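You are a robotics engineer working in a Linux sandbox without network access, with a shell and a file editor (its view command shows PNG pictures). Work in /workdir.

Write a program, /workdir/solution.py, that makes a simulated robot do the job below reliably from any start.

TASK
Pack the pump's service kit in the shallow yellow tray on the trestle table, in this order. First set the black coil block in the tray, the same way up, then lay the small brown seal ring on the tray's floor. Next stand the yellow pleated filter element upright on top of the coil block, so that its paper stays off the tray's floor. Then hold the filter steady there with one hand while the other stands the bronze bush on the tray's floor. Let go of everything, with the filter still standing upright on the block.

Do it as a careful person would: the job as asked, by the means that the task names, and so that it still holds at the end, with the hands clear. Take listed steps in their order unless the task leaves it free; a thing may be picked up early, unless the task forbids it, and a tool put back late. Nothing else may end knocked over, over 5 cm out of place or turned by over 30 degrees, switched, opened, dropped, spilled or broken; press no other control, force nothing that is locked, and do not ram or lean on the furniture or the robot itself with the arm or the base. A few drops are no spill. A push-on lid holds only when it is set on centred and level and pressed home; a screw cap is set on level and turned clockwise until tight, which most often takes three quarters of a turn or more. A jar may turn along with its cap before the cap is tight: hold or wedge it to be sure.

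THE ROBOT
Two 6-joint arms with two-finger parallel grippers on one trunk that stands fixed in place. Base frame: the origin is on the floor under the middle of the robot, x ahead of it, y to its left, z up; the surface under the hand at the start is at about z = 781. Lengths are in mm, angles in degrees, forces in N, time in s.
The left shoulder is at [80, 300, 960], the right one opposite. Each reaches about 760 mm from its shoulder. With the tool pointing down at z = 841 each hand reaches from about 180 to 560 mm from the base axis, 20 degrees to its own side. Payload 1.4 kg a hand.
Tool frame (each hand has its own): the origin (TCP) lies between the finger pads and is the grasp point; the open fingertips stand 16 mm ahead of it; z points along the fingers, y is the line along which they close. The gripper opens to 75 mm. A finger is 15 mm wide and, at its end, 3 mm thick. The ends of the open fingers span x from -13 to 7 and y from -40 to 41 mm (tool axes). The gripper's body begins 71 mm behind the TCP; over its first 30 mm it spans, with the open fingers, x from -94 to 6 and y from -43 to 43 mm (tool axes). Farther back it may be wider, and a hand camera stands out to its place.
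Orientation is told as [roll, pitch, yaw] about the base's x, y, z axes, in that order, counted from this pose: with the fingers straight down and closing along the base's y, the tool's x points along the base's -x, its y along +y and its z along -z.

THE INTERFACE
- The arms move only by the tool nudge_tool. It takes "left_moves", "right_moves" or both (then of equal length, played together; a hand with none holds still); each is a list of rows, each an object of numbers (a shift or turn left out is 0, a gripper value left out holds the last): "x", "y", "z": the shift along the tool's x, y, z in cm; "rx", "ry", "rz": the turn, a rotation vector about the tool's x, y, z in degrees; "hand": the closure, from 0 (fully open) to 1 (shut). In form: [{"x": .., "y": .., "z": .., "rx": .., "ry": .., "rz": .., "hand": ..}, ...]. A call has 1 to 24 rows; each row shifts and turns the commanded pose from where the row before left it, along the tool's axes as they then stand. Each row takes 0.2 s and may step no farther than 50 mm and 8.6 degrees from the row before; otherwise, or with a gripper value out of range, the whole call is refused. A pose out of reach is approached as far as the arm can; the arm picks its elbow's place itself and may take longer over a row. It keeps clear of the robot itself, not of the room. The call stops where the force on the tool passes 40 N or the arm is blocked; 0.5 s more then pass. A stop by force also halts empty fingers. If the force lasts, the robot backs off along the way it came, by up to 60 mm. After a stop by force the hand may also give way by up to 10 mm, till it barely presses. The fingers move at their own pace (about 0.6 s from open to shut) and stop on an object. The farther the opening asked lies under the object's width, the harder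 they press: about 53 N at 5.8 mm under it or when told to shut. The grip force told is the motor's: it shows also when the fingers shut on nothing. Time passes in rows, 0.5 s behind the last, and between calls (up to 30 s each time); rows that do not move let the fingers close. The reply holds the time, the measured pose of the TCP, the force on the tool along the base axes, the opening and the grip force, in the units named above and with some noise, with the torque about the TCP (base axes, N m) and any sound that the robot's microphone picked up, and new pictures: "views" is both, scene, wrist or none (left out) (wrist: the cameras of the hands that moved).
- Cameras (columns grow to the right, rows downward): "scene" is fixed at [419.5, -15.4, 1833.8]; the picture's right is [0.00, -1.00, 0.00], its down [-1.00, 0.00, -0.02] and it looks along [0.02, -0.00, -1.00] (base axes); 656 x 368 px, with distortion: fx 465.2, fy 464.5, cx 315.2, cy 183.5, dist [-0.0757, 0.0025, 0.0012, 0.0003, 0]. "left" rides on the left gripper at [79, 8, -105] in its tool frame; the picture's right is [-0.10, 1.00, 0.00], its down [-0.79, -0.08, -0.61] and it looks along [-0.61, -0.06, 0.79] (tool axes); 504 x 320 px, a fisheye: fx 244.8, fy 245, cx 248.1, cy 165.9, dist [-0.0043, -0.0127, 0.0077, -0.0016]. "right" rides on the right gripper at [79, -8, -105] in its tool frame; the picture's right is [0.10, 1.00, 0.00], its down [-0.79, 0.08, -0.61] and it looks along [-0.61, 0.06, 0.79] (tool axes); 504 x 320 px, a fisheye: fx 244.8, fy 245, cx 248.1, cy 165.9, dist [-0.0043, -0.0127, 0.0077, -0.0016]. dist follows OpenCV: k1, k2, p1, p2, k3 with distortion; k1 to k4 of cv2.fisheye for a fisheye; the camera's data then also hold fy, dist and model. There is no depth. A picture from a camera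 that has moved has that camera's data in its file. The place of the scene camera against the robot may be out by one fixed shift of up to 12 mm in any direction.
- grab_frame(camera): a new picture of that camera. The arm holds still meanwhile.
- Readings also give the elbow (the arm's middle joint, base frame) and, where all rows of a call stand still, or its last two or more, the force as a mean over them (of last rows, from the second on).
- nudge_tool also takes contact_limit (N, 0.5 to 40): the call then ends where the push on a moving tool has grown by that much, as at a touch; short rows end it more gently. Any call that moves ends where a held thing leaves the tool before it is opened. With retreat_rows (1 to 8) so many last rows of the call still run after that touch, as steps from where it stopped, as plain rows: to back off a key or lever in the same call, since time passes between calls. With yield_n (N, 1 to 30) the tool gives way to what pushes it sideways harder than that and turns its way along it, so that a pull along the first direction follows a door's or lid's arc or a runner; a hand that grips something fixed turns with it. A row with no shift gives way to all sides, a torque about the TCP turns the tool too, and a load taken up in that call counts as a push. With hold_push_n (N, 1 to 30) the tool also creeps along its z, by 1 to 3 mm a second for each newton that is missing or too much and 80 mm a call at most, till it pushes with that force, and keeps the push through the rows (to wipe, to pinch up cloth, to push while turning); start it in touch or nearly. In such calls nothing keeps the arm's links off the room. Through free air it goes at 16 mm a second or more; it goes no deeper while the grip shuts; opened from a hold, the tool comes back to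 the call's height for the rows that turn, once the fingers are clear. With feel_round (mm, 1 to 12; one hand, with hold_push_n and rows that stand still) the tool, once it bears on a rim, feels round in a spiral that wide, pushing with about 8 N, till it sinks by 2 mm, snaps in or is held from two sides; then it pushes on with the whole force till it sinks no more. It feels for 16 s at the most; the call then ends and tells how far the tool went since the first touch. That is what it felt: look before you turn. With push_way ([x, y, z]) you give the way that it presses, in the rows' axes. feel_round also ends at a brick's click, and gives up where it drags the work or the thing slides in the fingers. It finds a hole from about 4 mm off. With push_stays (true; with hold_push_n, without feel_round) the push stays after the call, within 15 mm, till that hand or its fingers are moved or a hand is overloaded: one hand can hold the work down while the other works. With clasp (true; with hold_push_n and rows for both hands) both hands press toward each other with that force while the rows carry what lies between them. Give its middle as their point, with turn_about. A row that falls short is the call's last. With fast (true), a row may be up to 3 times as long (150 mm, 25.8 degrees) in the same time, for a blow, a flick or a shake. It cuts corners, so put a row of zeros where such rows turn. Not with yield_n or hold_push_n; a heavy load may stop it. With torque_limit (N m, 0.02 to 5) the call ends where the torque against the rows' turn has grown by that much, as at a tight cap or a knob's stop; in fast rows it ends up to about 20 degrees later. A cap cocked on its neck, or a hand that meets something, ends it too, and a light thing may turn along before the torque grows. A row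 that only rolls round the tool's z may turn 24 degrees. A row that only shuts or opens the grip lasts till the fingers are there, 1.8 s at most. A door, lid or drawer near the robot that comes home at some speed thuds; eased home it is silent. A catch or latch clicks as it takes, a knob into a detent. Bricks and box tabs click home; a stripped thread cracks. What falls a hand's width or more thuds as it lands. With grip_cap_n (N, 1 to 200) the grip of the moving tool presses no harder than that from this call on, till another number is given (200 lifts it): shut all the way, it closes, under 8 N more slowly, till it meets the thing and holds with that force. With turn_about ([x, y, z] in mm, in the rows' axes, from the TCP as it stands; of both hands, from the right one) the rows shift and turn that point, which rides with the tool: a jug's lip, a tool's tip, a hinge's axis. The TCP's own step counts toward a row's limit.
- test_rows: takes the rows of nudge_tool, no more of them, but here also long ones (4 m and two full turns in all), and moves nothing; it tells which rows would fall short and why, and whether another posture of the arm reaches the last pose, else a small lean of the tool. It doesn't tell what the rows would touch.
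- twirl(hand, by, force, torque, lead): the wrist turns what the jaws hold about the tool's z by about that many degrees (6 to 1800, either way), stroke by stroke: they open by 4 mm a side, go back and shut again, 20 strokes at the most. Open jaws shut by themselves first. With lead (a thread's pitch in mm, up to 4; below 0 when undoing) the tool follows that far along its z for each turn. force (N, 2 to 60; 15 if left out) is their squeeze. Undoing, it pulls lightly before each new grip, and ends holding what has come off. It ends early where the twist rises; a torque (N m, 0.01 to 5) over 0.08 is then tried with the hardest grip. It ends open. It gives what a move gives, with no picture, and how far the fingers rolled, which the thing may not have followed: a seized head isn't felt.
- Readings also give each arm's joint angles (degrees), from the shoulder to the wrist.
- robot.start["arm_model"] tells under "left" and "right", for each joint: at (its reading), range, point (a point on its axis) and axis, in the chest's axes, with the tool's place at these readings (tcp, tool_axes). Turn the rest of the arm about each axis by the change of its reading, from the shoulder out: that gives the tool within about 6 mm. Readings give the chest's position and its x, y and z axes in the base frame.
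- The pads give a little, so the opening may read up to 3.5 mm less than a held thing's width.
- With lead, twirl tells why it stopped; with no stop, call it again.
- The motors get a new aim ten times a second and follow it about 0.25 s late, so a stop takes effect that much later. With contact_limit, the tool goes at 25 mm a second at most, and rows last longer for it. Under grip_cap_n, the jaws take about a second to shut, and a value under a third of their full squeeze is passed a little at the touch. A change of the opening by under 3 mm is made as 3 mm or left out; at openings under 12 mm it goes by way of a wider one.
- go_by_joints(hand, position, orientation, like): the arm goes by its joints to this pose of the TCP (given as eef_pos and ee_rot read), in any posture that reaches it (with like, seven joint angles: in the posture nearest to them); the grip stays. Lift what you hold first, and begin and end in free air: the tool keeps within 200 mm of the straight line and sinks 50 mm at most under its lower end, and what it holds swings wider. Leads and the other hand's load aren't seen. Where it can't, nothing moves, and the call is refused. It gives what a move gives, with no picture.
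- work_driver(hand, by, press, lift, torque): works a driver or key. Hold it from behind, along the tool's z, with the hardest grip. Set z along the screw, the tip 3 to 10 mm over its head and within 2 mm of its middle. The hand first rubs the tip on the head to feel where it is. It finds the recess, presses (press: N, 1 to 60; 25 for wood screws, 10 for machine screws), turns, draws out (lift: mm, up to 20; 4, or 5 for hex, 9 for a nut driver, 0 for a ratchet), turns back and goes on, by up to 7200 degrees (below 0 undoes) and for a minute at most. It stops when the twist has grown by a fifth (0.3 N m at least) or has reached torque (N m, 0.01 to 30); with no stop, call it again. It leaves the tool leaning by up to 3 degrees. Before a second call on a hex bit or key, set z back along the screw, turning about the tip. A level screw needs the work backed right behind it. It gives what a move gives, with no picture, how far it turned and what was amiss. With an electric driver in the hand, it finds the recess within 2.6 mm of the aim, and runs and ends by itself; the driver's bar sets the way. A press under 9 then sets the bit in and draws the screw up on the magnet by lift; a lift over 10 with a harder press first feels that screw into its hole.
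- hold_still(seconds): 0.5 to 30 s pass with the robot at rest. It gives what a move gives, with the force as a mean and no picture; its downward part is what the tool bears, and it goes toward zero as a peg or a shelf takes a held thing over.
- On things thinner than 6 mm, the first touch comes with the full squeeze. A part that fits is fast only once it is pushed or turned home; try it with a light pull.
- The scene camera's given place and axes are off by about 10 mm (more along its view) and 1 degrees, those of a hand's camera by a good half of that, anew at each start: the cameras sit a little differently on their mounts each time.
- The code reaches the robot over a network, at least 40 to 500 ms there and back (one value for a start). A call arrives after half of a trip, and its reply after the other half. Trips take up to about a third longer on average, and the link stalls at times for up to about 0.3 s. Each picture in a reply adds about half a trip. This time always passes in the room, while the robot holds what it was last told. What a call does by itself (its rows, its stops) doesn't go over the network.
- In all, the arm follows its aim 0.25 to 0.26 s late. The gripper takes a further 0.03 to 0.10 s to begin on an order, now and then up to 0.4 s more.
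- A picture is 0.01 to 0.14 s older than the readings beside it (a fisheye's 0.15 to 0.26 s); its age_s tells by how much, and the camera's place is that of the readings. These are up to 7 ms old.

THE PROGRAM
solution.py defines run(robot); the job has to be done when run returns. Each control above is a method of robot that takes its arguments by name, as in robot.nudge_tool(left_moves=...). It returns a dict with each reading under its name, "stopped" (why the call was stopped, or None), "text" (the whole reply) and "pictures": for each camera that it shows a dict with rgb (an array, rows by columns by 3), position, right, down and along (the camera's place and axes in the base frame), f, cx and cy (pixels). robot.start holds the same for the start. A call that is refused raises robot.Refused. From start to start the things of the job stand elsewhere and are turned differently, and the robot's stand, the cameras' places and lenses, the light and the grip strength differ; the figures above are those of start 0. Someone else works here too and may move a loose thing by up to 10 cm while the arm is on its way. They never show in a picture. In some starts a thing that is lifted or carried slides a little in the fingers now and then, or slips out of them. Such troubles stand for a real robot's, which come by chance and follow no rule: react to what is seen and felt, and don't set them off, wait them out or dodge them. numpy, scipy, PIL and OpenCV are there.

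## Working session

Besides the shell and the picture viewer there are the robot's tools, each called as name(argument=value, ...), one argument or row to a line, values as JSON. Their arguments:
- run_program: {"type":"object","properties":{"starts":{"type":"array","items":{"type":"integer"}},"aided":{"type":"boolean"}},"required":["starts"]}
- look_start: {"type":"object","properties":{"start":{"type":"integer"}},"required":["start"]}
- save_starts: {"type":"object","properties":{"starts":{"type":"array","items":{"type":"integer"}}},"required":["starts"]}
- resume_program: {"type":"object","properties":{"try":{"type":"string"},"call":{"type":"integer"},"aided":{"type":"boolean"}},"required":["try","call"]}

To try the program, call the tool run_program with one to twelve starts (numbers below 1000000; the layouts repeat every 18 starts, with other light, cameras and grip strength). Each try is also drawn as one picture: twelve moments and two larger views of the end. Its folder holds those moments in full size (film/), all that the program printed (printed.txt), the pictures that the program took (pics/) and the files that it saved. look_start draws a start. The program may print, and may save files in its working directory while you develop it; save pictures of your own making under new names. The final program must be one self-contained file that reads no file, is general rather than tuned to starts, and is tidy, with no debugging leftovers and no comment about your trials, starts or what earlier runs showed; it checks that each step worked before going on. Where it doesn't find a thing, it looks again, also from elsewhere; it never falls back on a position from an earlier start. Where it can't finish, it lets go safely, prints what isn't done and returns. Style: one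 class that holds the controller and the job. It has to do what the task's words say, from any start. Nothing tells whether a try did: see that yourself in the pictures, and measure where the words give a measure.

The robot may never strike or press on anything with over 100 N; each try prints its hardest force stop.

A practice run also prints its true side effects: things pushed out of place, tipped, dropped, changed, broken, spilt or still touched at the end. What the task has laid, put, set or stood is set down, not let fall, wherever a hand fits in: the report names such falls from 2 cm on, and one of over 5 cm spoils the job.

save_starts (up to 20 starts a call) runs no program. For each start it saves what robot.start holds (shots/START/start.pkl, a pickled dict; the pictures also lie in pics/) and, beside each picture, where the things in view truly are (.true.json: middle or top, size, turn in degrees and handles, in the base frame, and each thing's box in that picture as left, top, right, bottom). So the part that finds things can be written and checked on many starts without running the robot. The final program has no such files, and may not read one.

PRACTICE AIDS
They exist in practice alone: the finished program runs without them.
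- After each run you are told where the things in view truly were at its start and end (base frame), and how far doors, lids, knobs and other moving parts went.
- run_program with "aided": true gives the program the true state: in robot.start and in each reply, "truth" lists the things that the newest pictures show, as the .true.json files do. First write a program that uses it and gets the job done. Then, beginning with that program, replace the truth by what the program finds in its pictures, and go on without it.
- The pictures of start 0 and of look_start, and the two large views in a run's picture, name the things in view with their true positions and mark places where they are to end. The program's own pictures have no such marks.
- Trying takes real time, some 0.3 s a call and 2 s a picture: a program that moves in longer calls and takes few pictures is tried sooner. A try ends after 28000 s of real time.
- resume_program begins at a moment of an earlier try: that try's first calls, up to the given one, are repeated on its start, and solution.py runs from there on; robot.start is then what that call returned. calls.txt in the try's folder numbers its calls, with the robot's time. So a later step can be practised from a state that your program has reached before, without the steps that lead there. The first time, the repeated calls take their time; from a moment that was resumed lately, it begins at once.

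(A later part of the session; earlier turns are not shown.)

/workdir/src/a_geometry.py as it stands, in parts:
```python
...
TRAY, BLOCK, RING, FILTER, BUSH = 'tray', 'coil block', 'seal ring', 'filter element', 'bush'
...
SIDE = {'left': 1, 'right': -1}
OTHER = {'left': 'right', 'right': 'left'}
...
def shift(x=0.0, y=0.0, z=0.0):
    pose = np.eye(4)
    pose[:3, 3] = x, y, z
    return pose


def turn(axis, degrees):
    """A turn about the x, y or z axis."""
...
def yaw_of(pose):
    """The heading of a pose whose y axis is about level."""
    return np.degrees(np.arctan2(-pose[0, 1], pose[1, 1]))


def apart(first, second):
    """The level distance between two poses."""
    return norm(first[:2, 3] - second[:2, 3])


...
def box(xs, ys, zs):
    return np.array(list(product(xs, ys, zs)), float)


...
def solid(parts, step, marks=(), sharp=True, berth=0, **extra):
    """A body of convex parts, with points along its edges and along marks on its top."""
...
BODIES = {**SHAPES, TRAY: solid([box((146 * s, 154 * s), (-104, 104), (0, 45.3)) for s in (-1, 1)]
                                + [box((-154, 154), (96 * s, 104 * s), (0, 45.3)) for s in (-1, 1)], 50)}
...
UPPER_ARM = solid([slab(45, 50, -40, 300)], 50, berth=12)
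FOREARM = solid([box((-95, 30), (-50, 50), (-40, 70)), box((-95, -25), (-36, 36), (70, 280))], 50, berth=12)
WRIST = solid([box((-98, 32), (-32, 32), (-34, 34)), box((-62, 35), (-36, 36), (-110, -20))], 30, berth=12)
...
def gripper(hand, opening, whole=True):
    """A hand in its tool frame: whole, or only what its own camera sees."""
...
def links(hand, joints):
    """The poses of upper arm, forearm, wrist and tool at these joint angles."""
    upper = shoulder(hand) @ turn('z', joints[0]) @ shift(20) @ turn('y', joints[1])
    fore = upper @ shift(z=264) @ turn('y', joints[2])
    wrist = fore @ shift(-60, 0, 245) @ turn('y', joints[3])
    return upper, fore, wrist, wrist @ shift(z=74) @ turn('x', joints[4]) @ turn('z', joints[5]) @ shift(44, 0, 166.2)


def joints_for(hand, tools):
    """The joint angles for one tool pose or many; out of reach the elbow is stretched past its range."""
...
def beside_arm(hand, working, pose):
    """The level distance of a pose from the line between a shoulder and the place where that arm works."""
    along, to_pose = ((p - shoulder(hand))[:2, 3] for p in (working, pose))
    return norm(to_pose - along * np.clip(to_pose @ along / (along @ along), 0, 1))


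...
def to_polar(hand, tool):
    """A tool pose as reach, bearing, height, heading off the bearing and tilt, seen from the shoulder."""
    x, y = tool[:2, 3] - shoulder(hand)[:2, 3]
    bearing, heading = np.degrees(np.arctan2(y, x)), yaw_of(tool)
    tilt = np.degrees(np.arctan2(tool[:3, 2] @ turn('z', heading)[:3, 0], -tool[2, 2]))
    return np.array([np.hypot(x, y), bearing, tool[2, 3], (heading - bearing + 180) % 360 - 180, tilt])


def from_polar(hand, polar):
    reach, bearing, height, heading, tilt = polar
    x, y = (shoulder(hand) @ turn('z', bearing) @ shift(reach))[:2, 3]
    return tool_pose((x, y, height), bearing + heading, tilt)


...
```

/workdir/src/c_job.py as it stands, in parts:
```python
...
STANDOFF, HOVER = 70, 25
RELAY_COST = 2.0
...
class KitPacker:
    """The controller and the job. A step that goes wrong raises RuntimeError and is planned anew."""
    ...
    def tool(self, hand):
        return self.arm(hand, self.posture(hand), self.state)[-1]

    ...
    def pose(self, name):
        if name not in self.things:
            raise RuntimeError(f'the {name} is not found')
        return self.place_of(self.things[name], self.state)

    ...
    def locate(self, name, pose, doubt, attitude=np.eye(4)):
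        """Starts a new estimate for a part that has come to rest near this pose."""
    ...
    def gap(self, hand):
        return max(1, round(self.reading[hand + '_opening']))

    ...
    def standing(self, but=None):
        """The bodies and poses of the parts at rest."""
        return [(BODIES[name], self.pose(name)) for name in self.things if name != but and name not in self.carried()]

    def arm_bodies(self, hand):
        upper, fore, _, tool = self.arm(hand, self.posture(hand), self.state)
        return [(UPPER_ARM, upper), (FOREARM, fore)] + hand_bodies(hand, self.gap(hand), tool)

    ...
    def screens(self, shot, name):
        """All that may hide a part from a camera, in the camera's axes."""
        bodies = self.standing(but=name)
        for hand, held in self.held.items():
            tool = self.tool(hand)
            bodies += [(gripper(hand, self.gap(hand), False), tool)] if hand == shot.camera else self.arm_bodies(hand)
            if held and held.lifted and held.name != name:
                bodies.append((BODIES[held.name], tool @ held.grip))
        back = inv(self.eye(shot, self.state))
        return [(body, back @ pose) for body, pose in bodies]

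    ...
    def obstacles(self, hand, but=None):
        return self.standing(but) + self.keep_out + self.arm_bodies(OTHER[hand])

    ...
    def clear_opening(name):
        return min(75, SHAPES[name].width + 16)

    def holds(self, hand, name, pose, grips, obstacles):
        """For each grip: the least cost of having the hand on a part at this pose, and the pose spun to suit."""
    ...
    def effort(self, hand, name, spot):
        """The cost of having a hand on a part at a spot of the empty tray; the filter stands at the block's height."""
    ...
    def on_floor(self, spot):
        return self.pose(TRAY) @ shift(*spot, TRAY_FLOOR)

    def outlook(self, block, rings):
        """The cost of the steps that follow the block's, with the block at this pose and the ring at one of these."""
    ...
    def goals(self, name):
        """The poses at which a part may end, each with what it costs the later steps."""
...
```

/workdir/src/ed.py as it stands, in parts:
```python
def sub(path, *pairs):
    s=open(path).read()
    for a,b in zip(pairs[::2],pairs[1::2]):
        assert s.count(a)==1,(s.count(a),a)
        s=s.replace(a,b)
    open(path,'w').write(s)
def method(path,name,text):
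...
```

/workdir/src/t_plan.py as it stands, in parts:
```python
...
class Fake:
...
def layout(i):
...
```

```bash
cd /workdir/src; sed -n 421,900p c_job.py
```

```text
            room[possible] = np.minimum(room[possible], clearance(hand_points(hand, opening, ways[possible]), obstacles).min(-1))
        costs = (1.5 * (np.maximum(0, 1 - margins / 25) ** 2).sum(-1) + 2.5 * np.maximum(0, 1.25 - room / 20) ** 2
                 + (np.arccos(-tools[..., 2, 2].clip(-1, 1)) / 1.2) ** 2 + 0.3 * (1 - margins[..., 5] / 112) ** 2
                 + 0.3 * (np.arange(len(grips)) >= len(TILTS))[:, None])
        costs[~possible | (room < 3)] = np.inf
        return costs.min(1), spun[costs.argmin(1)]

    def is_free(self, name, pose, room):
        others = self.standing(but=name)
        return clearance(apply(pose, BODIES[name].points), others + self.keep_out) > room

    def effort(self, hand, name, spot):
        """The cost of having a hand on a part at a spot of the empty tray; the filter stands at the block's height."""
        key = hand, name, spot, self.things[TRAY].slots[0]
        if key not in self.efforts:
            pose = self.on_floor(spot) @ shift(z=65 * (name == FILTER))
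            obstacles = [(BODIES[TRAY], self.pose(TRAY))] + self.keep_out
            self.efforts[key] = self.holds(hand, name, pose, self.grips(name), obstacles)[0].min()
        return self.efforts[key]

    def on_floor(self, spot):
        return self.pose(TRAY) @ shift(*spot, TRAY_FLOOR)

    def outlook(self, block, rings):
        """The cost of the steps that follow the block's, with the block at this pose and the ring at one of these."""
        spots = {spot: self.on_floor(spot) for spot in SPOTS}
        under = min(SPOTS, key=lambda spot: apart(spots[spot], block))
        room = clearance(np.array([apply(pose, np.array([[0, 0, 20]])) for pose in spots.values()]), [(BODIES[BLOCK], block)], 90.0)
        spots = {spot: (pose, max(0, 90 - gap) / 30) for (spot, pose), gap in zip(spots.items(), room) if gap > 55}
        if rings is None:
            rings = [(pose, crowding + min(self.effort(hand, RING, spot) for hand in SIDE)) for spot, (pose, crowding) in spots.items()]
        best = np.inf
        for (spot, (pose, crowding)), holder in product(spots.items(), SIDE):
            gap = min(beside_arm(holder, block, pose), beside_arm(OTHER[holder], pose, block))
            if gap > 90:
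                cost = self.effort(holder, FILTER, under) + self.effort(OTHER[holder], BUSH, spot)
                cost += crowding + (max(0, 170 - gap) / 35) ** 2
                best = min([best] + [cost + extra for ring, extra in rings if apart(ring, pose) > 65])
        return best

    def goals(self, name):
        """The poses at which a part may end, each with what it costs the later steps."""
        if name == FILTER:
            return [(0, self.pose(BLOCK) @ shift(z=65))]
        poses = [self.on_floor(spot) @ turn('z', yaw) for spot in SPOTS for yaw in (YAWS if name == BLOCK else [0])]
        poses = [pose for pose in poses if self.is_free(name, pose, 12)]
        if name == BLOCK:
            costs = [self.outlook(pose, None) for pose in poses]
        elif name == RING:
            costs = [self.outlook(self.pose(BLOCK), [(pose, 0)]) for pose in poses]
        else:
            costs = np.zeros(len(poses))
        return sorted(zip(np.minimum(costs, 50), poses), key=lambda goal: goal[0])[:35]

    def relay_spots(self, name):
        """Free places on the table, near both arms, where one hand can leave a part for the other."""
        spots = [shift(x, y, TABLE) for x, y in product(*(np.arange(*ends, 30) for ends in WORK_AREA))
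                 if (self.free_table @ (x, y, 1)).max() < 0]
        spots = [spot for spot in spots if not self.lies_over(TRAY, spot, TRAY_INSIDE) and self.is_free(RING if name == BLOCK else name, spot, 35)]
        spots = sorted(spots, key=lambda spot: max(apart(spot, shoulder(hand)) for hand in SIDE))[:14]
        if name == BLOCK:
            spots = [spot @ turn('z', yaw) for spot in spots for yaw in range(0, 180, 30)]
        return [spot for spot in spots if self.is_free(name, spot, 20)]

    def steadying(self, hand, bush, grip):
        """The best hold on the standing filter while this hand sets the bush down so: cost, grip and pose."""
        tool = bush @ inv(grip)
        obstacles = self.standing(but=FILTER) + self.keep_out
        for pose in (tool, shift(z=60) @ tool, tool @ shift(z=-STANDOFF), shift(z=60) @ tool @ shift(z=-STANDOFF)):
            obstacles += hand_bodies(hand, self.clear_opening(BUSH), pose)
        grips = self.grips(FILTER)
        costs, poses = self.holds(OTHER[hand], FILTER, self.pose(FILTER), grips, obstacles)
        return Record(cost=costs.min(), grip=grips[costs.argmin()], pose=poses[costs.argmin()])

    def endings(self, hand, name):
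        """For each grip, the best way for a hand to set a part down for good: cost, and how the filter is steadied."""
        grips, goals = self.grips(name), self.goals(name)
        if not goals:
            raise RuntimeError(f'the tray has no room for the {name}')
        steadied = name == BUSH and self.held[OTHER[hand]]
        obstacles = self.obstacles(hand, but=name) if steadied else self.standing(but=name) + self.keep_out
        costs, poses = map(np.array, zip(*(self.holds(hand, name, goal, grips, obstacles) for _, goal in goals)))
        costs += np.array([cost for cost, _ in goals])[:, None]
        holds = [None] * len(goals)
        for i in np.flatnonzero(np.isfinite(costs.min(1))) if name == BUSH and not steadied else ():
            holds[i] = self.steadying(hand, poses[i, costs[i].argmin()], grips[costs[i].argmin()])
            costs[i] += holds[i].cost
        return costs.min(0), [holds[i] for i in costs.argmin(0)]

    def plan(self, name):
        """The next carry of a part: straight to a goal, or to a place from where it gets there better."""
        grips, obstacles = self.grips(name), self.standing(but=name) + self.keep_out
        picks = {hand: self.holds(hand, name, self.pose(name), grips, obstacles)[0] for hand in SIDE}
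        ends = {hand: self.endings(hand, name) for hand in SIDE if not self.held[hand]}
        options = [(picks[hand] + costs, hand, None) for hand, (costs, _) in ends.items()]
        if min(costs.min() for costs, _, _ in options) > min(costs.min() for costs, _ in ends.values()) + RELAY_COST:
            for spot in self.relay_spots(name):
                there = {hand: self.holds(hand, name, spot, grips, obstacles)[0] for hand in SIDE}
                onward = min((there[hand] + costs).min() for hand, (costs, _) in ends.items())
                options += [(picks[hand] + there[hand] + onward + RELAY_COST, hand, spot) for hand in SIDE]
        costs, hand, relay = min(options, key=lambda option: option[0].min())
        if np.isinf(costs.min()):
            raise RuntimeError(f'no hand can take the {name} to its place')
        steadying = None if relay is not None else ends[hand][1][costs.argmin()]
        return Record(hand=hand, grip=grips[costs.argmin()], relay=relay, steadying=steadying)

    def best_goal(self, hand, name, grip, goals):
        """Of these goals, the pose at which this grip sets the part down best."""
        obstacles, best, chosen = self.obstacles(hand, but=name), np.inf, None
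        for cost, goal in goals:
            (effort,), (spun,) = self.holds(hand, name, goal, [grip], obstacles)
            if cost + effort < best:
                best, chosen = cost + effort, spun
        if chosen is None:
            raise RuntimeError(f'the {hand} hand cannot have the {name} there')
        return chosen

    # ------------------------------------------------------------ handling

    def grasp(self, hand, name, grip, pose=None):
        """Comes up to a part along the fingers, looking and correcting twice on the way, and grips it."""
        shape = SHAPES[name]
        if pose is None:
            pose = self.best_goal(hand, name, grip, [(0, self.pose(name))])
        self.open_to(hand, self.clear_opening(name))
        self.travel(hand, pose @ inv(grip) @ shift(z=-STANDOFF))
        for back in (STANDOFF, STANDOFF / 2):
            self.settle(hand, pose @ inv(grip) @ shift(z=-back), 3 if back == STANDOFF else 1.5)
            if name not in self.look(hand, name):
                del self.things[name]
                raise RuntimeError(f'the {name} is not where it was')
            planned, pose = pose, aligned(name, self.pose(name), pose)
            if distance(planned, pose) > 15:
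                raise RuntimeError(f'the {name} has moved')
            self.settle(hand, pose @ inv(grip) @ shift(z=-back), 2)
        self.settle(hand, pose @ inv(grip), 0.9, pace=8)
        self.nudge(hand, [{'hand': 1}, {}, {}, {}], grip_cap_n=shape.squeeze)
        if not -10 < self.reading[hand + '_opening'] - shape.width < 6:
            raise RuntimeError(f'the fingers did not close on the {name}')
        grip = inv(self.tool(hand)) @ pose
        grip[1, 3] -= (grip @ shift(z=inv(grip)[2, 3]))[1, 3]
        self.held[hand] = Record(name=name, grip=grip, lifted=False)

    def set_down(self, hand, goals):
        """Carries the held part to the best of its goals, which are asked for anew after each look, and lowers it."""
        held = self.held[hand]
        for _ in range(4):
            goal = self.best_goal(hand, held.name, held.grip, goals())
            self.travel(hand, shift(z=HOVER) @ goal @ inv(held.grip))
            self.look('scene')
            self.look(hand)
            nearest = min((spot for _, spot in goals()), key=lambda spot: distance(goal, aligned(held.name, spot, goal)), default=None)
            if nearest is not None and apart(goal, nearest) < 8:
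                break
        else:
            raise RuntimeError(f'the place for the {held.name} keeps moving')
        goal = aligned(held.name, nearest, goal)
        self.settle(hand, shift(z=HOVER - 5) @ goal @ inv(held.grip), 2)
        self.settle(hand, shift(z=7) @ goal @ inv(held.grip), 1)
        self.move(hand, [shift(z=-2) @ goal @ inv(held.grip)], pace=3)
        for _ in range(2):
            if (self.tool(hand) @ held.grip)[2, 3] > goal[2, 3] + 1:
                self.move(hand, [shift(z=-3) @ self.tool(hand)], pace=3)

    def let_go(self, hand):
        """Opens the fingers and draws them back along their length."""
        held, self.held[hand] = self.held[hand], None
        if held.lifted:
            self.locate(held.name, self.tool(hand) @ held.grip, 3)
        self.open_to(hand, self.clear_opening(held.name))
        self.move(hand, [self.tool(hand) @ shift(z=-STANDOFF)])

    def carry(self, name, leg):
        hand = leg.hand
        self.grasp(hand, name, leg.grip)
        self.held[hand].lifted = True
        self.move(hand, [shift(z=HOVER) @ self.tool(hand)], pace=8)
        self.look(hand)
        self.set_down(hand, lambda: self.goals(name) if leg.relay is None else [(0, leg.relay)])
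        self.let_go(hand)
        if name not in self.look(hand, name):
            del self.things[name]
            raise RuntimeError(f'the {name} is not where it was set down')

    def in_place(self, name):
        if name not in self.things or self.pose(name)[2, 2] < 0.9:
            return False
        pose = self.pose(name)
        if name == FILTER:
            return self.lies_over(BLOCK, pose, (20, 12)) and pose[2, 3] > TABLE + 50
        return self.lies_over(TRAY, pose, TRAY_INSIDE) and pose[2, 3] < TABLE + 20

    def advance(self):
        """Makes one carry toward the first step that is not yet done."""
        name = STEPS[self.finished][0]
        leg = self.plan(name)
        if self.held[leg.hand]:
            self.let_go(leg.hand)
        if leg.steadying:
            self.grasp(OTHER[leg.hand], FILTER, leg.steadying.grip, leg.steadying.pose)
        self.carry(name, leg)
        if leg.relay is None and self.in_place(name):
            self.finished += 1

    def clear_hands(self):
        """Sets down whatever is carried, then lets go and backs away."""
        for hand, held in self.held.items():
            if held and held.lifted:
                self.set_down(hand, lambda: [(0, spot) for spot in self.relay_spots(held.name)])
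                self.let_go(hand)
            elif not held and self.tool(hand)[2, 3] < 960:
                self.open_to(hand, 75)
                self.move(hand, [self.tool(hand) @ shift(z=-STANDOFF / 2)])

    def calibrate(self):
        self.take_stock()
        names = [name for name in self.things if name != TRAY]
        middle = np.mean([self.pose(name) for name in names], 0) if names else shift(500, 0)
        for hand in SIDE:
            self.survey(hand, to_polar(hand, middle)[1])
        self.take_stock(*SHAPES)
        self.free_table = ConvexHull([self.pose(name)[:2, 3] for name in SHAPES], qhull_options='QJ').equations
        tray = self.pose(TRAY)
        outward = -np.sign((inv(tray) @ middle)[1, 3])
        self.keep_out.append((solid([box((-260, 260), (130 * outward, 420 * outward), (0, 120))], 500), tray))

    def run(self):
        for _ in range(18):
            try:
                if self.free_table is None:
                    self.calibrate()
                if self.finished == len(STEPS):
                    for hand in SIDE:
                        if self.held[hand]:
                            self.let_go(hand)
                self.take_stock(*SHAPES)
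                while not all(self.in_place(name) for name, _ in STEPS[:self.finished]):
                    self.finished -= 1
                if self.finished == len(STEPS):
                    print('The kit is packed.')
                    return
                self.advance()
            except (RuntimeError, self.robot.Refused) as trouble:
                print(f'Trying again: {trouble}.')
                self.clear_hands()
        for _, undone in STEPS[self.finished:]:
            print(f'Not done: {undone}.')


def run(robot):
    KitPacker(robot).run()
```

```bash
cd /workdir/src; cat t_plan.py ed.py dev_draw.py; cat ../dev/mont.py; ls /workdir /workdir/runs; cat /workdir/shots/0/pics/000_scene.true.json | head -80
```

```text
import sys,pickle,json,time
exec(open('a_geometry.py').read()+open('b_vision.py').read()+open('c_job.py').read())
np.set_printoptions(precision=0,suppress=True,linewidth=200)
NAMES={'kit tray':TRAY,'coil block':BLOCK,'small shaft seal':RING,'filter element':FILTER,'large bronze bush':BUSH}
class Fake:
    class Refused(Exception): pass
    def __init__(s,start):
        s.start={k:v for k,v in start.items() if k!='pictures'}; s.r=dict(s.start); s.t=0; s.calls=0
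    def nudge_tool(s,left_moves=None,right_moves=None,**kw):
        h='left' if left_moves else 'right'; T=K.motor_pose(h); s.calls+=1
        for row in left_moves or right_moves:
            v=[row.get(k,0) for k in('x','y','z','rx','ry','rz')]; assert norm(v[:3])<=5 and norm(v[3:])<=8.6
            T=T@twist(np.r_[np.array(v[:3])*10,np.radians(v[3:])]); s.t+=.2
            if 'hand' in row: s.r[h+'_opening']=SHAPES[cur].width if row['hand']==1 else 75*(1-row['hand'])
        s.r[h+'_eef_pos']=T[:3,3]; s.r[h+'_ee_rot']=Rotation.from_matrix(T[:3,:3]@np.diag([-1,1,-1])).as_euler('xyz',degrees=True); s.r['stopped']=None; s.t+=.5
        return s.r
def layout(i):
    if i<18: src=i
    else: src=i%18
    tr={NAMES[t['name']]:shift(*t['centre'][:2],TABLE)@turn('z',t['yaw']) for t in json.load(open(f'../shots/{src}/pics/000_scene.true.json'))['things'] if t['name'] in NAMES}
    if i>=18:
        rng=np.random.default_rng(i); n=list(SHAPES)[rng.integers(5)]
        while 1:
            a=rng.uniform(0,7); d=rng.uniform(40,100); T=shift(d*np.cos(a),d*np.sin(a))@tr[n]
            if clearance(apply(T,SHAPES[n].points),[(SHAPES[m],tr[m]) for m in tr if m!=n])>10 and T[0,3]>290: tr[n]=T; print('moved',n,T[:2,3],end=' '); break
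    return pickle.load(open(f'../shots/{src}/start.pkl','rb')),tr
for i in map(int,sys.argv[1:]):
    s,tr=layout(i); F=Fake(s); K=KitPacker(F); t0=time.time(); looks=[0]
    def look(cam,*w):
        looks[0]+=1
        for n in tr:
            if n not in K.things: K.locate(n,tr[n],1)
        return set(tr)
    K.look=look; g=K.grasp; lg=K.let_go
    def grasp(hand,name,grip,pose=None):
        global cur; cur=name; g(hand,name,grip,pose); p=to_polar(hand,K.tool(hand)); print('%s:%s r%d h%d t%d'%(hand[0].upper(),name[:4],p[0],p[3],round(p[4])),end='')
    def let_go(hand):
        n=K.held[hand].name; p=to_polar(hand,K.tool(hand)); T=K.tool(hand)@K.held[hand].grip; q=(inv(K.pose(TRAY))@T)[:2,3]*np.sign(K.pose(TRAY)[0,0])
        print(' > r%d h%d %s'%(p[0],p[3],q if K.lies_over(TRAY,T,TRAY_INSIDE) else 'RELAY'),end=' | '); lg(hand)
    K.grasp=grasp; K.let_go=let_go
    ch=K.clear_hands; n=[0]
    def clear():
        n[0]+=1
        if n[0]>1: raise StopIteration
        ch()
    K.clear_hands=clear
    print(i,end=' ')
    try: K.run()
    except StopIteration: pass
    pass; print('[%.0fs]'%(time.time()-t0),end=' ',flush=True)
def sub(path, *pairs):
    s=open(path).read()
    for a,b in zip(pairs[::2],pairs[1::2]):
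        assert s.count(a)==1,(s.count(a),a)
        s=s.replace(a,b)
    open(path,'w').write(s)
def method(path,name,text):
    import re
    s=open(path).read()
    m=re.search(r'^( *)(@\w+.*\n *)?def '+name+r'\(',s,re.M); assert m,name
    ind=m.group(1)
    body=s.index('def '+name+'(',m.start())
    e=re.search(r'\n\n+(?= {0,%d}\S)'%len(ind),s[body:]); end=body+e.start()
    new=text.strip('\n')
    s=s[:m.start()]+new+s[end:] if new else s[:m.start()]+s[body+e.end():]
    open(path,'w').write(s)
def overlay(K, view, shot, scale=2, gamma=0.7):
    im = cv2.resize(np.uint8(255*(view.rgb/255.)**gamma), None, fx=scale, fy=scale, interpolation=cv2.INTER_CUBIC)
    eye = K.eye(shot, K.state)
    items = [(n, K.pose(n), (0,255,0)) for n in K.things if n not in K.carried()]
    items += [(h.name, K.tool(k) @ h.grip, (0,255,255)) for k, h in K.held.items() if h and h.lifted]
    for n, pose, col in items:
        e = outline(view, SHAPES[n], inv(eye) @ pose, K.screens(shot, n))
        if e:
            for u in e.pixels: cv2.circle(im, (int((u[0]+.5)*scale), int((u[1]+.5)*scale)), 1 if scale>1 else 0, col, -1 if scale<3 else 1)
    return im
from PIL import Image, ImageDraw
import numpy as np
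def mont(ims,cols,path,scale=1,labels=None):
    ims=[Image.fromarray(np.ascontiguousarray(i)) if isinstance(i,np.ndarray) else i for i in ims]
    if scale!=1: ims=[i.resize((int(i.width*scale),int(i.height*scale)),Image.BICUBIC) for i in ims]
    w=max(i.width for i in ims);h=max(i.height for i in ims)
    W=Image.new('RGB',(w*cols,h*((len(ims)+cols-1)//cols)))
    for k,i in enumerate(ims):
        W.paste(i,((k%cols)*w,(k//cols)*h))
        if labels: ImageDraw.Draw(W).text(((k%cols)*w+3,(k//cols)*h+3),str(labels[k]),fill=(0,255,0))
    W.save(path)
/workdir:
dev
m0.png
m1.png
m2.png
pics
runs
shots
solution.py
src
start0

/workdir/runs:
002_start0
002_start7
003_start13
003_start15
003_start2
003_start9
004_start13
004_start15
004_start2
004_start9
{"time_s": 0.0, "things": [{"name": "coil block", "centre": [465.0, -8.0, 813.0], "size": [130.0, 60.0, 65.0], "yaw": 72.0, "tilt": 0, "foot_top_z": [781.0, 846.0], "box": [284, 151, 348, 192]}, {"name": "kit tray", "centre": [608.0, -253.0, 803.0], "size": [300.0, 200.0, 45.0], "yaw": 2.0, "tilt": 0, "foot_top_z": [781.0, 826.0], "box": [374, 34, 475, 178]}, {"name": "small shaft seal", "centre": [479.0, 237.0, 786.0], "size": [52.0, 52.0, 10.0], "yaw": -46.0, "tilt": 0, "foot_top_z": [781.0, 791.0], "box": [197, 157, 220, 180]}, {"name": "filter element", "centre": [634.0, -5.0, 841.0], "size": [62.0, 62.0, 120.0], "yaw": -74.0, "tilt": 0, "foot_top_z": [781.0, 901.0], "box": [298, 72, 329, 113]}, {"name": "large bronze bush", "centre": [617.0, 118.0, 798.0], "size": [44.0, 44.0, 34.0], "yaw": -155.0, "tilt": 0, "foot_top_z": [781.0, 815.0], "box": [251, 97, 269, 117]}, {"name": "gear pump", "centre": [492.0, -479.0, 837.0], "size": [166.0, 110.0, 112.0], "yaw": -80.0, "tilt": 0, "foot_top_z": [781.0, 893.0], "box": [511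, 128, 579, 180]}, {"name": "yellow rag", "centre": [553.0, -667.0, 792.0], "corners": [[637.0, -715.0, 786.0], [594.0, -573.0, 789.0], [457.0, -637.0, 791.0], [519.0, -757.0, 808.0]], "top_z": 816.0, "own_corners": [[471.0, -615.0, 784.0], [470.0, -627.0, 789.0], [457.0, -637.0, 791.0], [475.0, -613.0, 801.0]], "lies_open": 0.28, "box": [558, 94, 642, 173]}]}
```

View /workdir/start0/pics/000_scene.png

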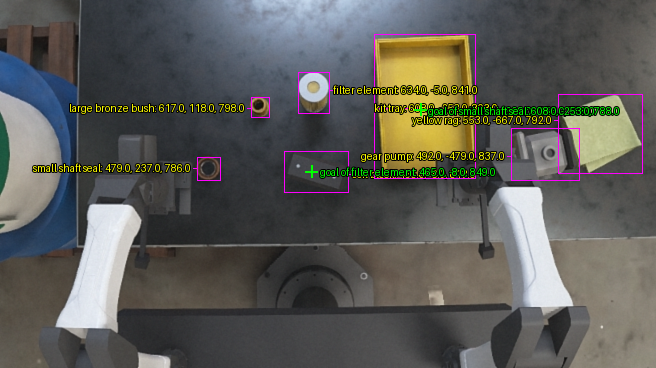

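```bash
cd /workdir/src; export OMP_NUM_THREADS=1; cat > t_x.py <<'E'
import sys
src=open('t_plan.py').read().split("for i in map(int,sys.argv[1:]):")[0]
exec(src)
np.set_printoptions(precision=1,suppress=True,linewidth=200)
for i in map(int,sys.argv[1:]):
    s,tr=layout(i); F=Fake(s); K=KitPacker(F)
    if tr[TRAY][0,0]<0: tr[TRAY]=tr[TRAY]@turn('z',180)
    for n in tr: K.locate(n,tr[n],1)
    tray=K.pose(TRAY); K.keep_out.append((solid([box((-260, 260), (-130, -420), (0, 120))], 500), tray))
    print(i,tray[:2,3])
    for name in (FILTER,BUSH,RING):
        print(name,' left | right')
        for u in range(90,-91,-30):
            print('%4d'%u,*[np.array([K.effort(h,name,(u,v)) for v in range(40,-41,-20)]) for h in SIDE])
    t0=time.time()
    g=K.goals(BLOCK); print(time.time()-t0)
    for c,p in g[:12]:
        q=inv(tray)@p; print('%.2f'%c,q[:2,3],yaw_of(q))
E
python t_x.py 0 7
```

```text
0 [ 608. -253.]
filter element  left | right
  90 [inf inf inf inf inf] [0.7 0.6 0.6 0.6 0.6]
  60 [inf inf inf inf inf] [0.5 0.5 0.5 0.5 0.5]
  30 [inf inf inf inf inf] [0.4 0.4 0.4 0.4 0.4]
   0 [2.1 inf inf inf inf] [0.3 0.3 0.3 0.3 0.3]
 -30 [1.4 1.7 inf inf inf] [0.2 0.2 0.2 0.2 0.2]
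 -60 [1.2 1.4 1.5 3.  inf] [0.2 0.2 0.2 0.2 0.2]
 -90 [1.  1.2 1.3 1.5 2.5] [0.2 0.2 0.2 0.2 0.2]
bush  left | right
  90 [inf inf inf inf inf] [0.6 0.4 0.4 0.4 0.6]
  60 [inf inf inf inf inf] [0.5 0.3 0.3 0.3 0.4]
  30 [inf inf inf inf inf] [0.4 0.2 0.2 0.2 0.4]
   0 [inf inf inf inf inf] [0.4 0.2 0.4 0.3 0.3]
 -30 [inf inf inf inf inf] [0.3 0.1 0.1 0.1 0.4]
 -60 [inf inf inf inf inf] [0.3 0.1 0.1 0.1 0.4]
 -90 [3.8 4.8 inf inf inf] [0.4 0.1 0.1 0.1 0.4]
seal ring  left | right
  90 [inf inf inf inf inf] [1.  0.6 0.6 0.6 1.1]
  60 [inf inf inf inf inf] [0.8 0.3 0.3 0.3 0.7]
  30 [inf inf inf inf inf] [0.6 0.2 0.2 0.2 0.6]
   0 [inf inf inf inf inf] [0.7 0.5 0.4 0.4 0.6]
 -30 [inf inf inf inf inf] [0.8 0.1 0.1 0.1 0.9]
 -60 [inf inf inf inf inf] [0.3 0.1 0.1 0.1 0.9]
 -90 [inf inf inf inf inf] [1.3 0.  0.  0.1 1.3]
0.4749796390533447
7.72 [-0. 40.] 1.2370236965261449e-16
50.00 [-90.  -0.] 90.0
50.00 [-60. -40.] 1.2370236965261449e-16
50.00 [-60. -20.] 1.2370236965261449e-16
50.00 [-60. -20.] 19.999999999999996
50.00 [-60. -20.] 44.999999999999986
50.00 [-60. -20.] 135.0
50.00 [-60. -20.] 160.0
50.00 [-60.  -0.] 1.2370236965261449e-16
50.00 [-60.  -0.] 19.999999999999996
50.00 [-60.  -0.] 44.999999999999986
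50.00 [-60.  -0.] 70.0
7 [ 500. -160.]
filter element  left | right
  90 [0.9 1.  1.2 1.2 1.4] [0.3 0.3 0.3 0.3 0.3]
  60 [0.8 0.8 0.9 1.  1.2] [0.3 0.2 0.2 0.2 0.2]
  30 [0.6 0.7 0.8 0.9 0.9] [0.2 0.2 0.2 0.2 0.2]
   0 [0.5 0.6 0.6 0.8 0.8] [0.2 0.2 0.2 0.2 0.2]
 -30 [0.4 0.5 0.5 0.6 0.7] [0.2 0.2 0.2 0.2 0.2]
 -60 [0.4 0.4 0.5 0.5 0.6] [0.2 0.2 0.2 0.2 0.2]
 -90 [0.3 0.3 0.4 0.4 0.5] [0.2 0.2 0.2 0.2 0.2]
bush  left | right
  90 [3.1 2.6 inf inf inf] [0.4 0.2 0.2 0.2 0.4]
  60 [2.2 1.5 3.3 4.2 inf] [0.3 0.1 0.1 0.1 0.4]
  30 [1.9 1.  1.8 3.  3.1] [0.2 0.1 0.1 0.1 0.4]
   0 [1.3 0.6 1.3 2.2 3.7] [0.2 0.1 0.1 0.1 0.4]
 -30 [0.9 0.4 1.2 2.5 3. ] [0.1 0.  0.  0.  0.4]
 -60 [0.4 0.3 0.6 0.9 1.4] [0.1 0.  0.  0.  0.4]
 -90 [0.5 0.6 0.8 1.3 1.3] [0.4 0.  0.  0.  0.4]
seal ring  left | right
  90 [inf inf inf inf inf] [0.7 0.2 0.2 0.2 0.6]
  60 [inf 3.2 inf inf inf] [0.5 0.1 0.1 0.1 0.5]
  30 [inf 2.  3.4 inf inf] [0.2 0.1 0.1 0.1 0.5]
   0 [2.6 1.2 1.6 3.5 inf] [0.2 0.1 0.  0.1 0.6]
 -30 [1.6 0.5 1.1 inf inf] [0.2 0.  0.  0.1 0.9]
 -60 [0.9 0.3 0.6 1.  1.7] [0.2 0.  0.  0.1 0.8]
 -90 [1.4 1.  1.6 2.7 3. ] [0.8 0.  0.  0.1 1.3]
0.44667577743530273
1.95 [90.  0.] 90.0
2.21 [60. 40.] -0.0
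2.56 [60. 20.] 45.0
2.56 [60. 20.] 135.0
2.61 [60.  0.] 90.0
2.62 [60.  0.] 70.0
2.74 [60. 20.] 20.0
2.75 [60. 20.] 160.0
2.77 [60. 20.] -0.0
3.02 [60.  0.] 45.0
3.08 [60.  0.] 110.0
3.37 [60.  0.] 160.0
```

```bash
cd /workdir/src; export OMP_NUM_THREADS=1; cat > /tmp/e.py <<'E'
from ed import *
method('a_geometry.py','hand_bodies','''
def arm_bodies(hand, opening, tool):
    """The bodies and poses of an arm whose tool is at this pose."""
    return list(zip((UPPER_ARM, FOREARM, WRIST, gripper(hand, opening)), links(hand, joints_for(hand, tool))))
''')
method('c_job.py','arm_bodies','''
    def bodies(self, hand):
        return arm_bodies(hand, self.gap(hand), self.tool(hand))
''')
sub('c_job.py','else self.arm_bodies(hand)','else self.bodies(hand)','self.arm_bodies(OTHER[hand])','self.bodies(OTHER[hand])')
sub('c_job.py','''            gap = min(beside_arm(holder, block, pose), beside_arm(OTHER[holder], pose, block))
            if gap > 90:
                cost = self.effort(holder, FILTER, under) + self.effort(OTHER[holder], BUSH, spot)
                cost += crowding + (max(0, 170 - gap) / 35) ** 2
                best = min([best] + [cost + extra for ring, extra in rings if apart(ring, pose) > 65])
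''','''            gaps = np.array([beside_arm(holder, block, pose), beside_arm(OTHER[holder], pose, block)])
            cost = self.effort(holder, FILTER, under) + self.effort(OTHER[holder], BUSH, spot)
            cost += crowding + ((np.maximum(0, (130, 170) - gaps) / 35) ** 2).sum()
            cost += RELAY_COST * (self.effort(OTHER[holder], BUSH) > 3)
            best = min([best] + [cost + extra for ring, extra in rings if apart(ring, pose) > 65])
''')
method('c_job.py','effort','''
    def effort(self, hand, name, spot=None):
        """The cost of having a hand on a part where it lies, or at a spot of the empty tray."""
        key = hand, name, spot, self.things[TRAY].slots[0]
        if key not in self.efforts:
            pose = self.pose(name) if spot is None else self.on_floor(spot) @ shift(z=65 * (name == FILTER))
            obstacles = [(BODIES[TRAY], self.pose(TRAY))] + self.keep_out
            self.efforts[key] = self.holds(hand, name, pose, self.grips(name), obstacles)[0].min()
        return self.efforts[key]
''')
method('c_job.py','steadying','''
    def steadying(self, hand, tool):
        """The best hold on the standing filter while this hand brings the bush to a pose: cost, grip and pose."""
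        lifted = to_polar(hand, shift(z=70) @ tool)
        way = [from_polar(hand, np.r_[reach, bearing, lifted[2:]])
               for reach, bearing in np.linspace(lifted[:2], to_polar(hand, self.pose(BUSH))[:2], 4)]
        obstacles = self.standing(but=FILTER) + self.keep_out
        for pose in way + [tool, tool @ shift(z=-STANDOFF), way[0] @ shift(z=-STANDOFF)]:
            obstacles += arm_bodies(hand, self.clear_opening(BUSH), pose)[1:]
        grips = self.grips(FILTER)
        costs, poses = self.holds(OTHER[hand], FILTER, self.pose(FILTER), grips, obstacles)
        return Record(cost=costs.min(), grip=grips[costs.argmin()], pose=poses[costs.argmin()])
''')
sub('c_job.py','''        for i in np.flatnonzero(np.isfinite(costs.min(1))) if name == BUSH and not steadied else ():
            holds[i] = self.steadying(hand, poses[i, costs[i].argmin()], grips[costs[i].argmin()])
            costs[i] += holds[i].cost
''','''        if name == BUSH and not steadied:
            for rank, i in enumerate(np.argsort(costs.min(1))):
                if rank < 8 and np.isfinite(costs[i].min()):
                    holds[i] = self.steadying(hand, poses[i, costs[i].argmin()] @ inv(grips[costs[i].argmin()]))
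                costs[i] += holds[i].cost if holds[i] else np.inf
''')
E
python /tmp/e.py 2>&1 || PYTHONPATH=. python /tmp/e.py; (python t_plan.py 0 1 2 3 4 5 6 7 8 > /tmp/a.txt 2>&1 & python t_plan.py 9 10 11 12 13 14 15 16 17 > /tmp/b.txt 2>&1; wait); cat /tmp/a.txt /tmp/b.txt
```

```text
Traceback (most recent call last):
  File "/tmp/e.py", line 1, in <module>
    from ed import *
ModuleNotFoundError: No module named 'ed'
0 R:coil r499 h36 t38 > r609 h1 [ 60. -40.] | L:seal r421 h0 t10 > r483 h0 RELAY | R:seal r528 h0 t20 > r485 h-15 [-60. -20.] | R:filt r645 h0 t50 > r612 h0 [ 63. -40.] | R:filt r612 h14 t50L:bush r577 h0 t55 > r680 h0 [-90.  40.] |  > r612 h14 [ 63. -40.] | The kit is packed.
[17s] 1 R:coil r541 h-61 t38 > r565 h-45 [60. 20.] | R:seal r487 h0 t20 > r442 h0 [-60.  20.] | R:filt r648 h0 t50 > r568 h0 [62. 20.] | Trying again: no hand can take the bush to its place.
Trying again: no hand can take the bush to its place.
[13s] 2 R:coil r444 h38 t10 > r419 h38 [60. -0.] | L:seal r455 h0 t38 > r603 h-30 [-60.  20.] | R:filt r576 h0 t38 > r420 h0 [61.  0.] | Trying again: no hand can take the bush to its place.
Trying again: no hand can take the bush to its place.
[20s] 3 L:coil r419 h-17 t38 > r569 h-39 [-90.   0.] | L:seal r549 h0 t30 > r438 h0 RELAY | R:seal r526 h0 t20 > r459 h-15 [ -0. -20.] | L:filt r559 h0 t44 > r572 h0 [-88.  -2.] | R:filt r386 h14 t38L:bush r698 h0 t55 > r654 h-15 [60. 20.] |  > r386 h14 [-88.  -2.] | The kit is packed.
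[33s] 4 L:coil r407 h56 t30 > r533 h-28 [-90.   0.] | L:seal r385 h0 t30 > r545 h-45 [-0. 40.] | L:filt r624 h0 t44 > r535 h0 [-89.  -2.] | R:filt r365 h0 t20L:bush r623 h0 t44 > r619 h-30 [90. 20.] |  > r365 h0 [-89.  -2.] | The kit is packed.
[27s] 5 R:coil r532 h32 t30 > r543 h-12 [ 60. -40.] | R:seal r620 h0 t38 > r427 h-30 [-60. -20.] | R:filt r705 h0 t67 > r546 h-15 [ 62. -39.] | R:filt r547 h44 t44L:bush r429 h0 t30 > r559 h-45 [-90.  40.] |  > r547 h44 [ 63. -39.] | The kit is packed.
[14s] 6 R:coil r496 h-34 t20 > r468 h36 [60. -0.] | L:seal r360 h0 t30 > r559 h-15 [-60.  20.] | L:filt r716 h14 t67 > r644 h0 [62.  0.] | Trying again: no hand can take the bush to its place.
Trying again: no hand can take the bush to its place.
[24s] 7 R:coil r490 h-36 t20 > r509 h-11 [ 60. -40.] | L:seal r428 h0 t38 > r606 h30 [-60. -20.] | R:filt r528 h0 t30 > r511 h0 [ 62. -40.] | R:filt r512 h44 t50L:bush r658 h0 t50 > r602 h-45 [-0. 40.] |  > r512 h44 [ 62. -40.] | The kit is packed.
[25s] 8 R:coil r514 h40 t20 > r496 h-13 [ 60. -20.] | R:seal r623 h0 t38 > r375 h-30 [-60. -20.] | R:filt r719 h-30 t82 > r494 h-30 [ 62. -20.] | R:filt r499 h29 t30L:bush r658 h0 t50 > r583 h-45 [-60.  40.] |  > r499 h29 [ 62. -19.] | The kit is packed.
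[18s] 9 L:coil r507 h-15 t20 > r477 h37 RELAY | R:coil r490 h-38 t20 > r500 h29 [60. -0.] | L:seal r330 h-15 t30 > r567 h-30 [-60.  20.] | L:filt r701 h0 t67 > r667 h0 [62.  0.] | Trying again: no hand can take the bush to its place.
Trying again: no hand can take the bush to its place.
[30s] 10 R:coil r536 h-51 t30 > r480 h-65 [ 60. -20.] | R:seal r484 h0 t20 > r367 h-30 [-60. -20.] | L:filt r653 h0 t50 > r622 h0 [ 62. -19.] | R:filt r480 h60 t60L:bush r580 h0 t30 > r474 h-45 [-90.  40.] |  > r480 h60 [ 62. -20.] | The kit is packed.
[23s] 11 R:coil r560 h31 t38 > r595 h-17 [ 60. -20.] | R:seal r588 h0 t30 > r477 h-30 [-60. -20.] | L:filt r593 h0 t74 > r720 h0 [ 63. -19.] | R:filt r596 h45 t60L:bush r528 h0 t30 > r561 h-45 [-90.  40.] |  > r596 h45 [ 63. -19.] | The kit is packed.
[17s] 12 R:coil r529 h-31 t30 > r551 h-17 [60. -0.] | L:seal r455 h0 t38 > r610 h15 [-60. -20.] | L:filt r683 h0 t74 > r724 h0 [62.  2.] | R:filt r554 h44 t50L:bush r567 h0 t30 > r565 h15 [-90.  40.] |  > r554 h44 [62.  1.] | The kit is packed.
[17s] 13 R:coil r499 h-46 t20 > r529 h33 [60. -0.] | L:seal r468 h0 t30 > r575 h-15 [-60.  20.] | L:filt r676 h0 t60 > r673 h0 [62.  0.] | R:filt r529 h60 t60L:bush r493 h0 t44 > r608 h15 [-90. -40.] |  > r529 h60 [62. -0.] | The kit is packed.
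[17s] 14 R:coil r474 h-72 t20 > r470 h29 [60. -0.] | L:seal r289 h-15 t20 > r534 h-30 [-60.  40.] | L:filt r634 h0 t55 > r645 h0 [62.  0.] | Trying again: no hand can take the bush to its place.
Trying again: no hand can take the bush to its place.
[30s] 15 R:coil r513 h-12 t20 > r444 h37 [60. -0.] | L:seal r452 h0 t30 > r584 h-15 [-60.  20.] | R:filt r660 h-14 t55 > r446 h0 [62.  0.] | Trying again: no hand can take the bush to its place.
Trying again: no hand can take the bush to its place.
[18s] 16 R:coil r490 h-12 t10 > r288 h-7 [-60. -20.] | L:seal r418 h15 t10 > r345 h0 RELAY | R:seal r450 h0 t10 > r397 h-30 [ 60. -20.] | L:filt r461 h0 t30 > r528 h0 [-59. -19.] | R:filt r289 h14 t30L:bush r526 h0 t30 > r545 h-45 [60. 40.] |  > r289 h14 [-59. -20.] | The kit is packed.
[32s] 17 R:coil r473 h85 t20 > r519 h32 [60. 20.] | R:seal r572 h0 t30 > r398 h-15 [-60.  20.] | R:filt r618 h0 t44 > r521 h0 [62. 20.] | Trying again: no hand can take the bush to its place.
Trying again: no hand can take the bush to its place.
[15s] 
```

```bash
cd /workdir/src; export OMP_NUM_THREADS=1; cat > t_x.py <<'E'
import sys
src=open('t_plan.py').read().split("for i in map(int,sys.argv[1:]):")[0]
exec(src)
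np.set_printoptions(precision=1,suppress=True,linewidth=200)
i=2
s,tr=layout(i); F=Fake(s); K=KitPacker(F)
if tr[TRAY][0,0]<0: tr[TRAY]=tr[TRAY]@turn('z',180)
tr[BLOCK]=tr[TRAY]@shift(60,0,4)@turn('z',45); tr[FILTER]=tr[BLOCK]@shift(z=65); tr[RING]=tr[TRAY]@shift(-60,20,4)
for n in tr: K.locate(n,tr[n],1)
tray=K.pose(TRAY); K.keep_out.append((solid([box((-260, 260), (-130, -420), (0, 120))], 500), tray))
grips=K.grips(BUSH)
print(K.outlook(K.pose(BLOCK),[(K.pose(RING),0)]))
for c,p in K.goals(BUSH):
    q=inv(tray)@p
    out=[]
    for h in SIDE:
        cs,ps=K.holds(h,BUSH,p,grips,K.standing(BUSH)+K.keep_out)
        st=K.steadying(h,ps[cs.argmin()]@inv(grips[cs.argmin()])).cost if np.isfinite(cs.min()) else np.inf
        out+=[cs.min(),st]
    print(q[:2,3],np.array(out))
E
python t_x.py
```

```text
3.4472391472052992
[-90. -40.] [3.6 inf 0.9 inf]
[-60. -40.] [inf inf 1.1 inf]
[ 0. 40.] [1.9 inf 2.1 inf]
```

```bash
cd /workdir/src; export OMP_NUM_THREADS=1 PYTHONPATH=.; cat > /tmp/e.py <<'E'
from ed import *
sub('c_job.py','''            cost = self.effort(holder, FILTER, under) + self.effort(OTHER[holder], BUSH, spot)
            cost += crowding + ((np.maximum(0, (130, 170) - gaps) / 35) ** 2).sum()
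            cost += RELAY_COST * (self.effort(OTHER[holder], BUSH) > 3)
            best = min([best] + [cost + extra for ring, extra in rings if apart(ring, pose) > 65])
''','''            cost = self.effort(holder, FILTER, under) + 2 * (self.effort(OTHER[holder], BUSH, spot) + crowding)
            cost += ((np.maximum(0, (130, 170) - gaps) / 35) ** 2).sum() + 2 * RELAY_COST * (self.effort(OTHER[holder], BUSH) > 4)
            cost += max(0, 70 - SIDE[holder] * (block - pose)[1, 3]) / 15
            best = min([best] + [cost + extra for ring, extra in rings if apart(ring, pose) > 65])
''')
E
python /tmp/e.py; cat > tp.sh <<'E'
export OMP_NUM_THREADS=1
a=(); b=(); i=0; for n in "$@"; do if ((i%2)); then b+=($n); else a+=($n); fi; ((i++)); done
python t_plan.py ${a[@]} > /tmp/a.txt 2>&1 & python t_plan.py ${b[@]} > /tmp/b.txt 2>&1; wait; cat /tmp/a.txt /tmp/b.txt
E
bash tp.sh $(seq 0 17)
```

```text
Traceback (most recent call last):
  File "/workdir/src/t_plan.py", line 2, in <module>
    exec(open('a_geometry.py').read()+open('b_vision.py').read()+open('c_job.py').read())
    ~~~~^^^^^^^^^^^^^^^^^^^^^^^^^^^^^^^^^^^^^^^^^^^^^^^^^^^^^^^^^^^^^^^^^^^^^^^^^^^^^^^^^
  File "<string>", line 12, in <module>
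ModuleNotFoundError: No module named 'cv2'
Traceback (most recent call last):
  File "/workdir/src/t_plan.py", line 2, in <module>
    exec(open('a_geometry.py').read()+open('b_vision.py').read()+open('c_job.py').read())
    ~~~~^^^^^^^^^^^^^^^^^^^^^^^^^^^^^^^^^^^^^^^^^^^^^^^^^^^^^^^^^^^^^^^^^^^^^^^^^^^^^^^^^
  File "<string>", line 12, in <module>
ModuleNotFoundError: No module named 'cv2'
```

```bash
cd /workdir/src; echo $PYTHONPATH; bash tp.sh $(seq 0 17)
```

```text
0 R:coil r499 h36 t30 > r553 h-7 [-0. 40.] | L:seal r421 h0 t10 > r483 h0 RELAY | R:seal r528 h0 t20 > r545 h15 [ -0. -40.] | R:filt r645 h0 t50 > r555 h0 [ 2. 40.] | Trying again: no hand can take the bush to its place.
Trying again: no hand can take the bush to its place.
[9s] 2 R:coil r444 h38 t10 > r416 h-1 [ 60. -40.] | L:seal r461 h45 t10 > r429 h0 RELAY | R:seal r443 h0 t10 > r296 h-15 [-60. -20.] | R:filt r576 h0 t38 > r418 h0 [ 61. -40.] | R:filt r418 h14 t20L:bush r631 h0 t44 > r585 h-30 [-60.  40.] |  > r418 h14 [ 62. -40.] | The kit is packed.
[26s] 4 L:coil r407 h56 t30 > r565 h15 [-60. -20.] | L:seal r385 h0 t30 > r545 h-45 [-0. 40.] | L:filt r624 h0 t44 > r567 h0 [-59. -22.] | R:filt r388 h0 t30L:bush r623 h0 t44 > r619 h-30 [90. 20.] |  > r388 h0 [-59. -23.] | The kit is packed.
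[32s] 6 R:coil r496 h-34 t20 > r472 h34 [60. 20.] | L:seal r360 h0 t30 > r559 h0 [-60.  20.] | L:filt r716 h14 t67 > r627 h0 [62. 20.] | Trying again: no hand can take the bush to its place.
Trying again: no hand can take the bush to its place.
[35s] 8 R:coil r514 h40 t20 > r496 h-13 [ 60. -20.] | R:seal r623 h0 t38 > r375 h-30 [-60. -20.] | R:filt r719 h-30 t82 > r494 h-30 [ 62. -20.] | R:filt r499 h29 t30L:bush r658 h0 t50 > r583 h-45 [-60.  40.] |  > r499 h29 [ 62. -19.] | The kit is packed.
[19s] 10 R:coil r536 h-51 t30 > r474 h-18 [ 60. -40.] | R:seal r484 h0 t20 > r367 h-30 [-60. -20.] | L:filt r653 h0 t55 > r637 h0 [ 62. -39.] | R:filt r476 h59 t50L:bush r580 h0 t30 > r474 h-45 [-90.  40.] |  > r476 h59 [ 63. -40.] | The kit is packed.
[28s] 12 R:coil r529 h-31 t30 > r551 h-17 [60. -0.] | L:seal r455 h0 t38 > r610 h15 [-60. -20.] | L:filt r683 h0 t74 > r724 h0 [62.  2.] | R:filt r554 h44 t50L:bush r567 h0 t30 > r565 h15 [-90.  40.] |  > r554 h44 [62.  1.] | The kit is packed.
[16s] 14 R:coil r474 h-72 t20 > r476 h27 [60. 20.] | L:seal r289 h-15 t20 > r534 h-30 [-60.  40.] | L:filt r634 h0 t55 > r630 h0 [62. 21.] | Trying again: no hand can take the bush to its place.
Trying again: no hand can take the bush to its place.
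[42s] 16 R:coil r490 h-12 t20 > r392 h-16 [ 60. -40.] | L:seal r416 h15 t20 > r506 h-30 [-0. 40.] | L:filt r461 h0 t50 > r610 h0 [ 62. -39.] | R:filt r395 h44 t38L:bush r527 h0 t20 > r459 h-30 [-90.  40.] |  > r395 h44 [ 62. -40.] | The kit is packed.
[42s] 1 R:coil r541 h-61 t38 > r565 h19 [60. 20.] | R:seal r487 h0 t20 > r442 h0 [-60.  20.] | R:filt r648 h0 t50 > r568 h0 [63. 20.] | Trying again: no hand can take the bush to its place.
Trying again: no hand can take the bush to its place.
[11s] 3 L:coil r419 h-17 t55 > r649 h38 [60. 40.] | L:seal r548 h0 t38 > r569 h45 [-60.  20.] | R:filt r645 h0 t50 > r540 h0 [62. 38.] | Trying again: no hand can take the bush to its place.
Trying again: no hand can take the bush to its place.
[24s] 5 R:coil r532 h32 t30 > r543 h-12 [ 60. -40.] | R:seal r620 h0 t38 > r427 h-30 [-60. -20.] | R:filt r705 h0 t67 > r546 h-15 [ 62. -39.] | R:filt r547 h44 t44L:bush r429 h0 t30 > r559 h-45 [-90.  40.] |  > r547 h44 [ 63. -39.] | The kit is packed.
[20s] 7 R:coil r490 h-36 t20 > r509 h-11 [ 60. -40.] | L:seal r428 h0 t38 > r606 h30 [-60. -20.] | R:filt r528 h0 t30 > r511 h0 [ 62. -40.] | R:filt r512 h44 t50L:bush r658 h0 t50 > r602 h-45 [-0. 40.] |  > r512 h44 [ 62. -40.] | The kit is packed.
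[29s] 9 L:coil r507 h-15 t20 > r477 h37 RELAY | R:coil r490 h-38 t20 > r505 h27 [60. 20.] | L:seal r330 h-15 t30 > r566 h-15 [-60.  20.] | L:filt r701 h0 t67 > r653 h0 [62. 21.] | Trying again: no hand can take the bush to its place.
Trying again: no hand can take the bush to its place.
[28s] 11 R:coil r560 h31 t38 > r590 h-15 [ 60. -40.] | R:seal r588 h0 t30 > r477 h-30 [-60. -20.] | R:filt r729 h-14 t74 > r593 h-15 [ 63. -39.] | R:filt r590 h30 t50L:bush r527 h0 t38 > r583 h-45 [-60.  40.] |  > r590 h30 [ 63. -39.] | The kit is packed.
[16s] 13 R:coil r499 h-46 t20 > r533 h6 [60. 20.] | L:seal r468 h0 t30 > r575 h0 [-60.  20.] | L:filt r676 h0 t60 > r658 h0 [62. 20.] | Trying again: no hand can take the bush to its place.
Trying again: no hand can take the bush to its place.
[17s] 15 R:coil r513 h-12 t20 > r447 h34 [60. 20.] | L:seal r452 h0 t30 > r584 h0 [-60.  20.] | R:filt r660 h-14 t55 > r449 h0 [62. 20.] | Trying again: no hand can take the bush to its place.
Trying again: no hand can take the bush to its place.
[22s] 17 R:coil r473 h85 t20 > r509 h-6 [ 60. -40.] | R:seal r572 h0 t30 > r388 h-15 [-60. -20.] | R:filt r618 h0 t44 > r511 h0 [ 62. -40.] | R:filt r512 h0 t30L:bush r644 h0 t44 > r593 h-45 [-90.  40.] |  > r512 h0 [ 62. -40.] | The kit is packed.
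[19s] 
```

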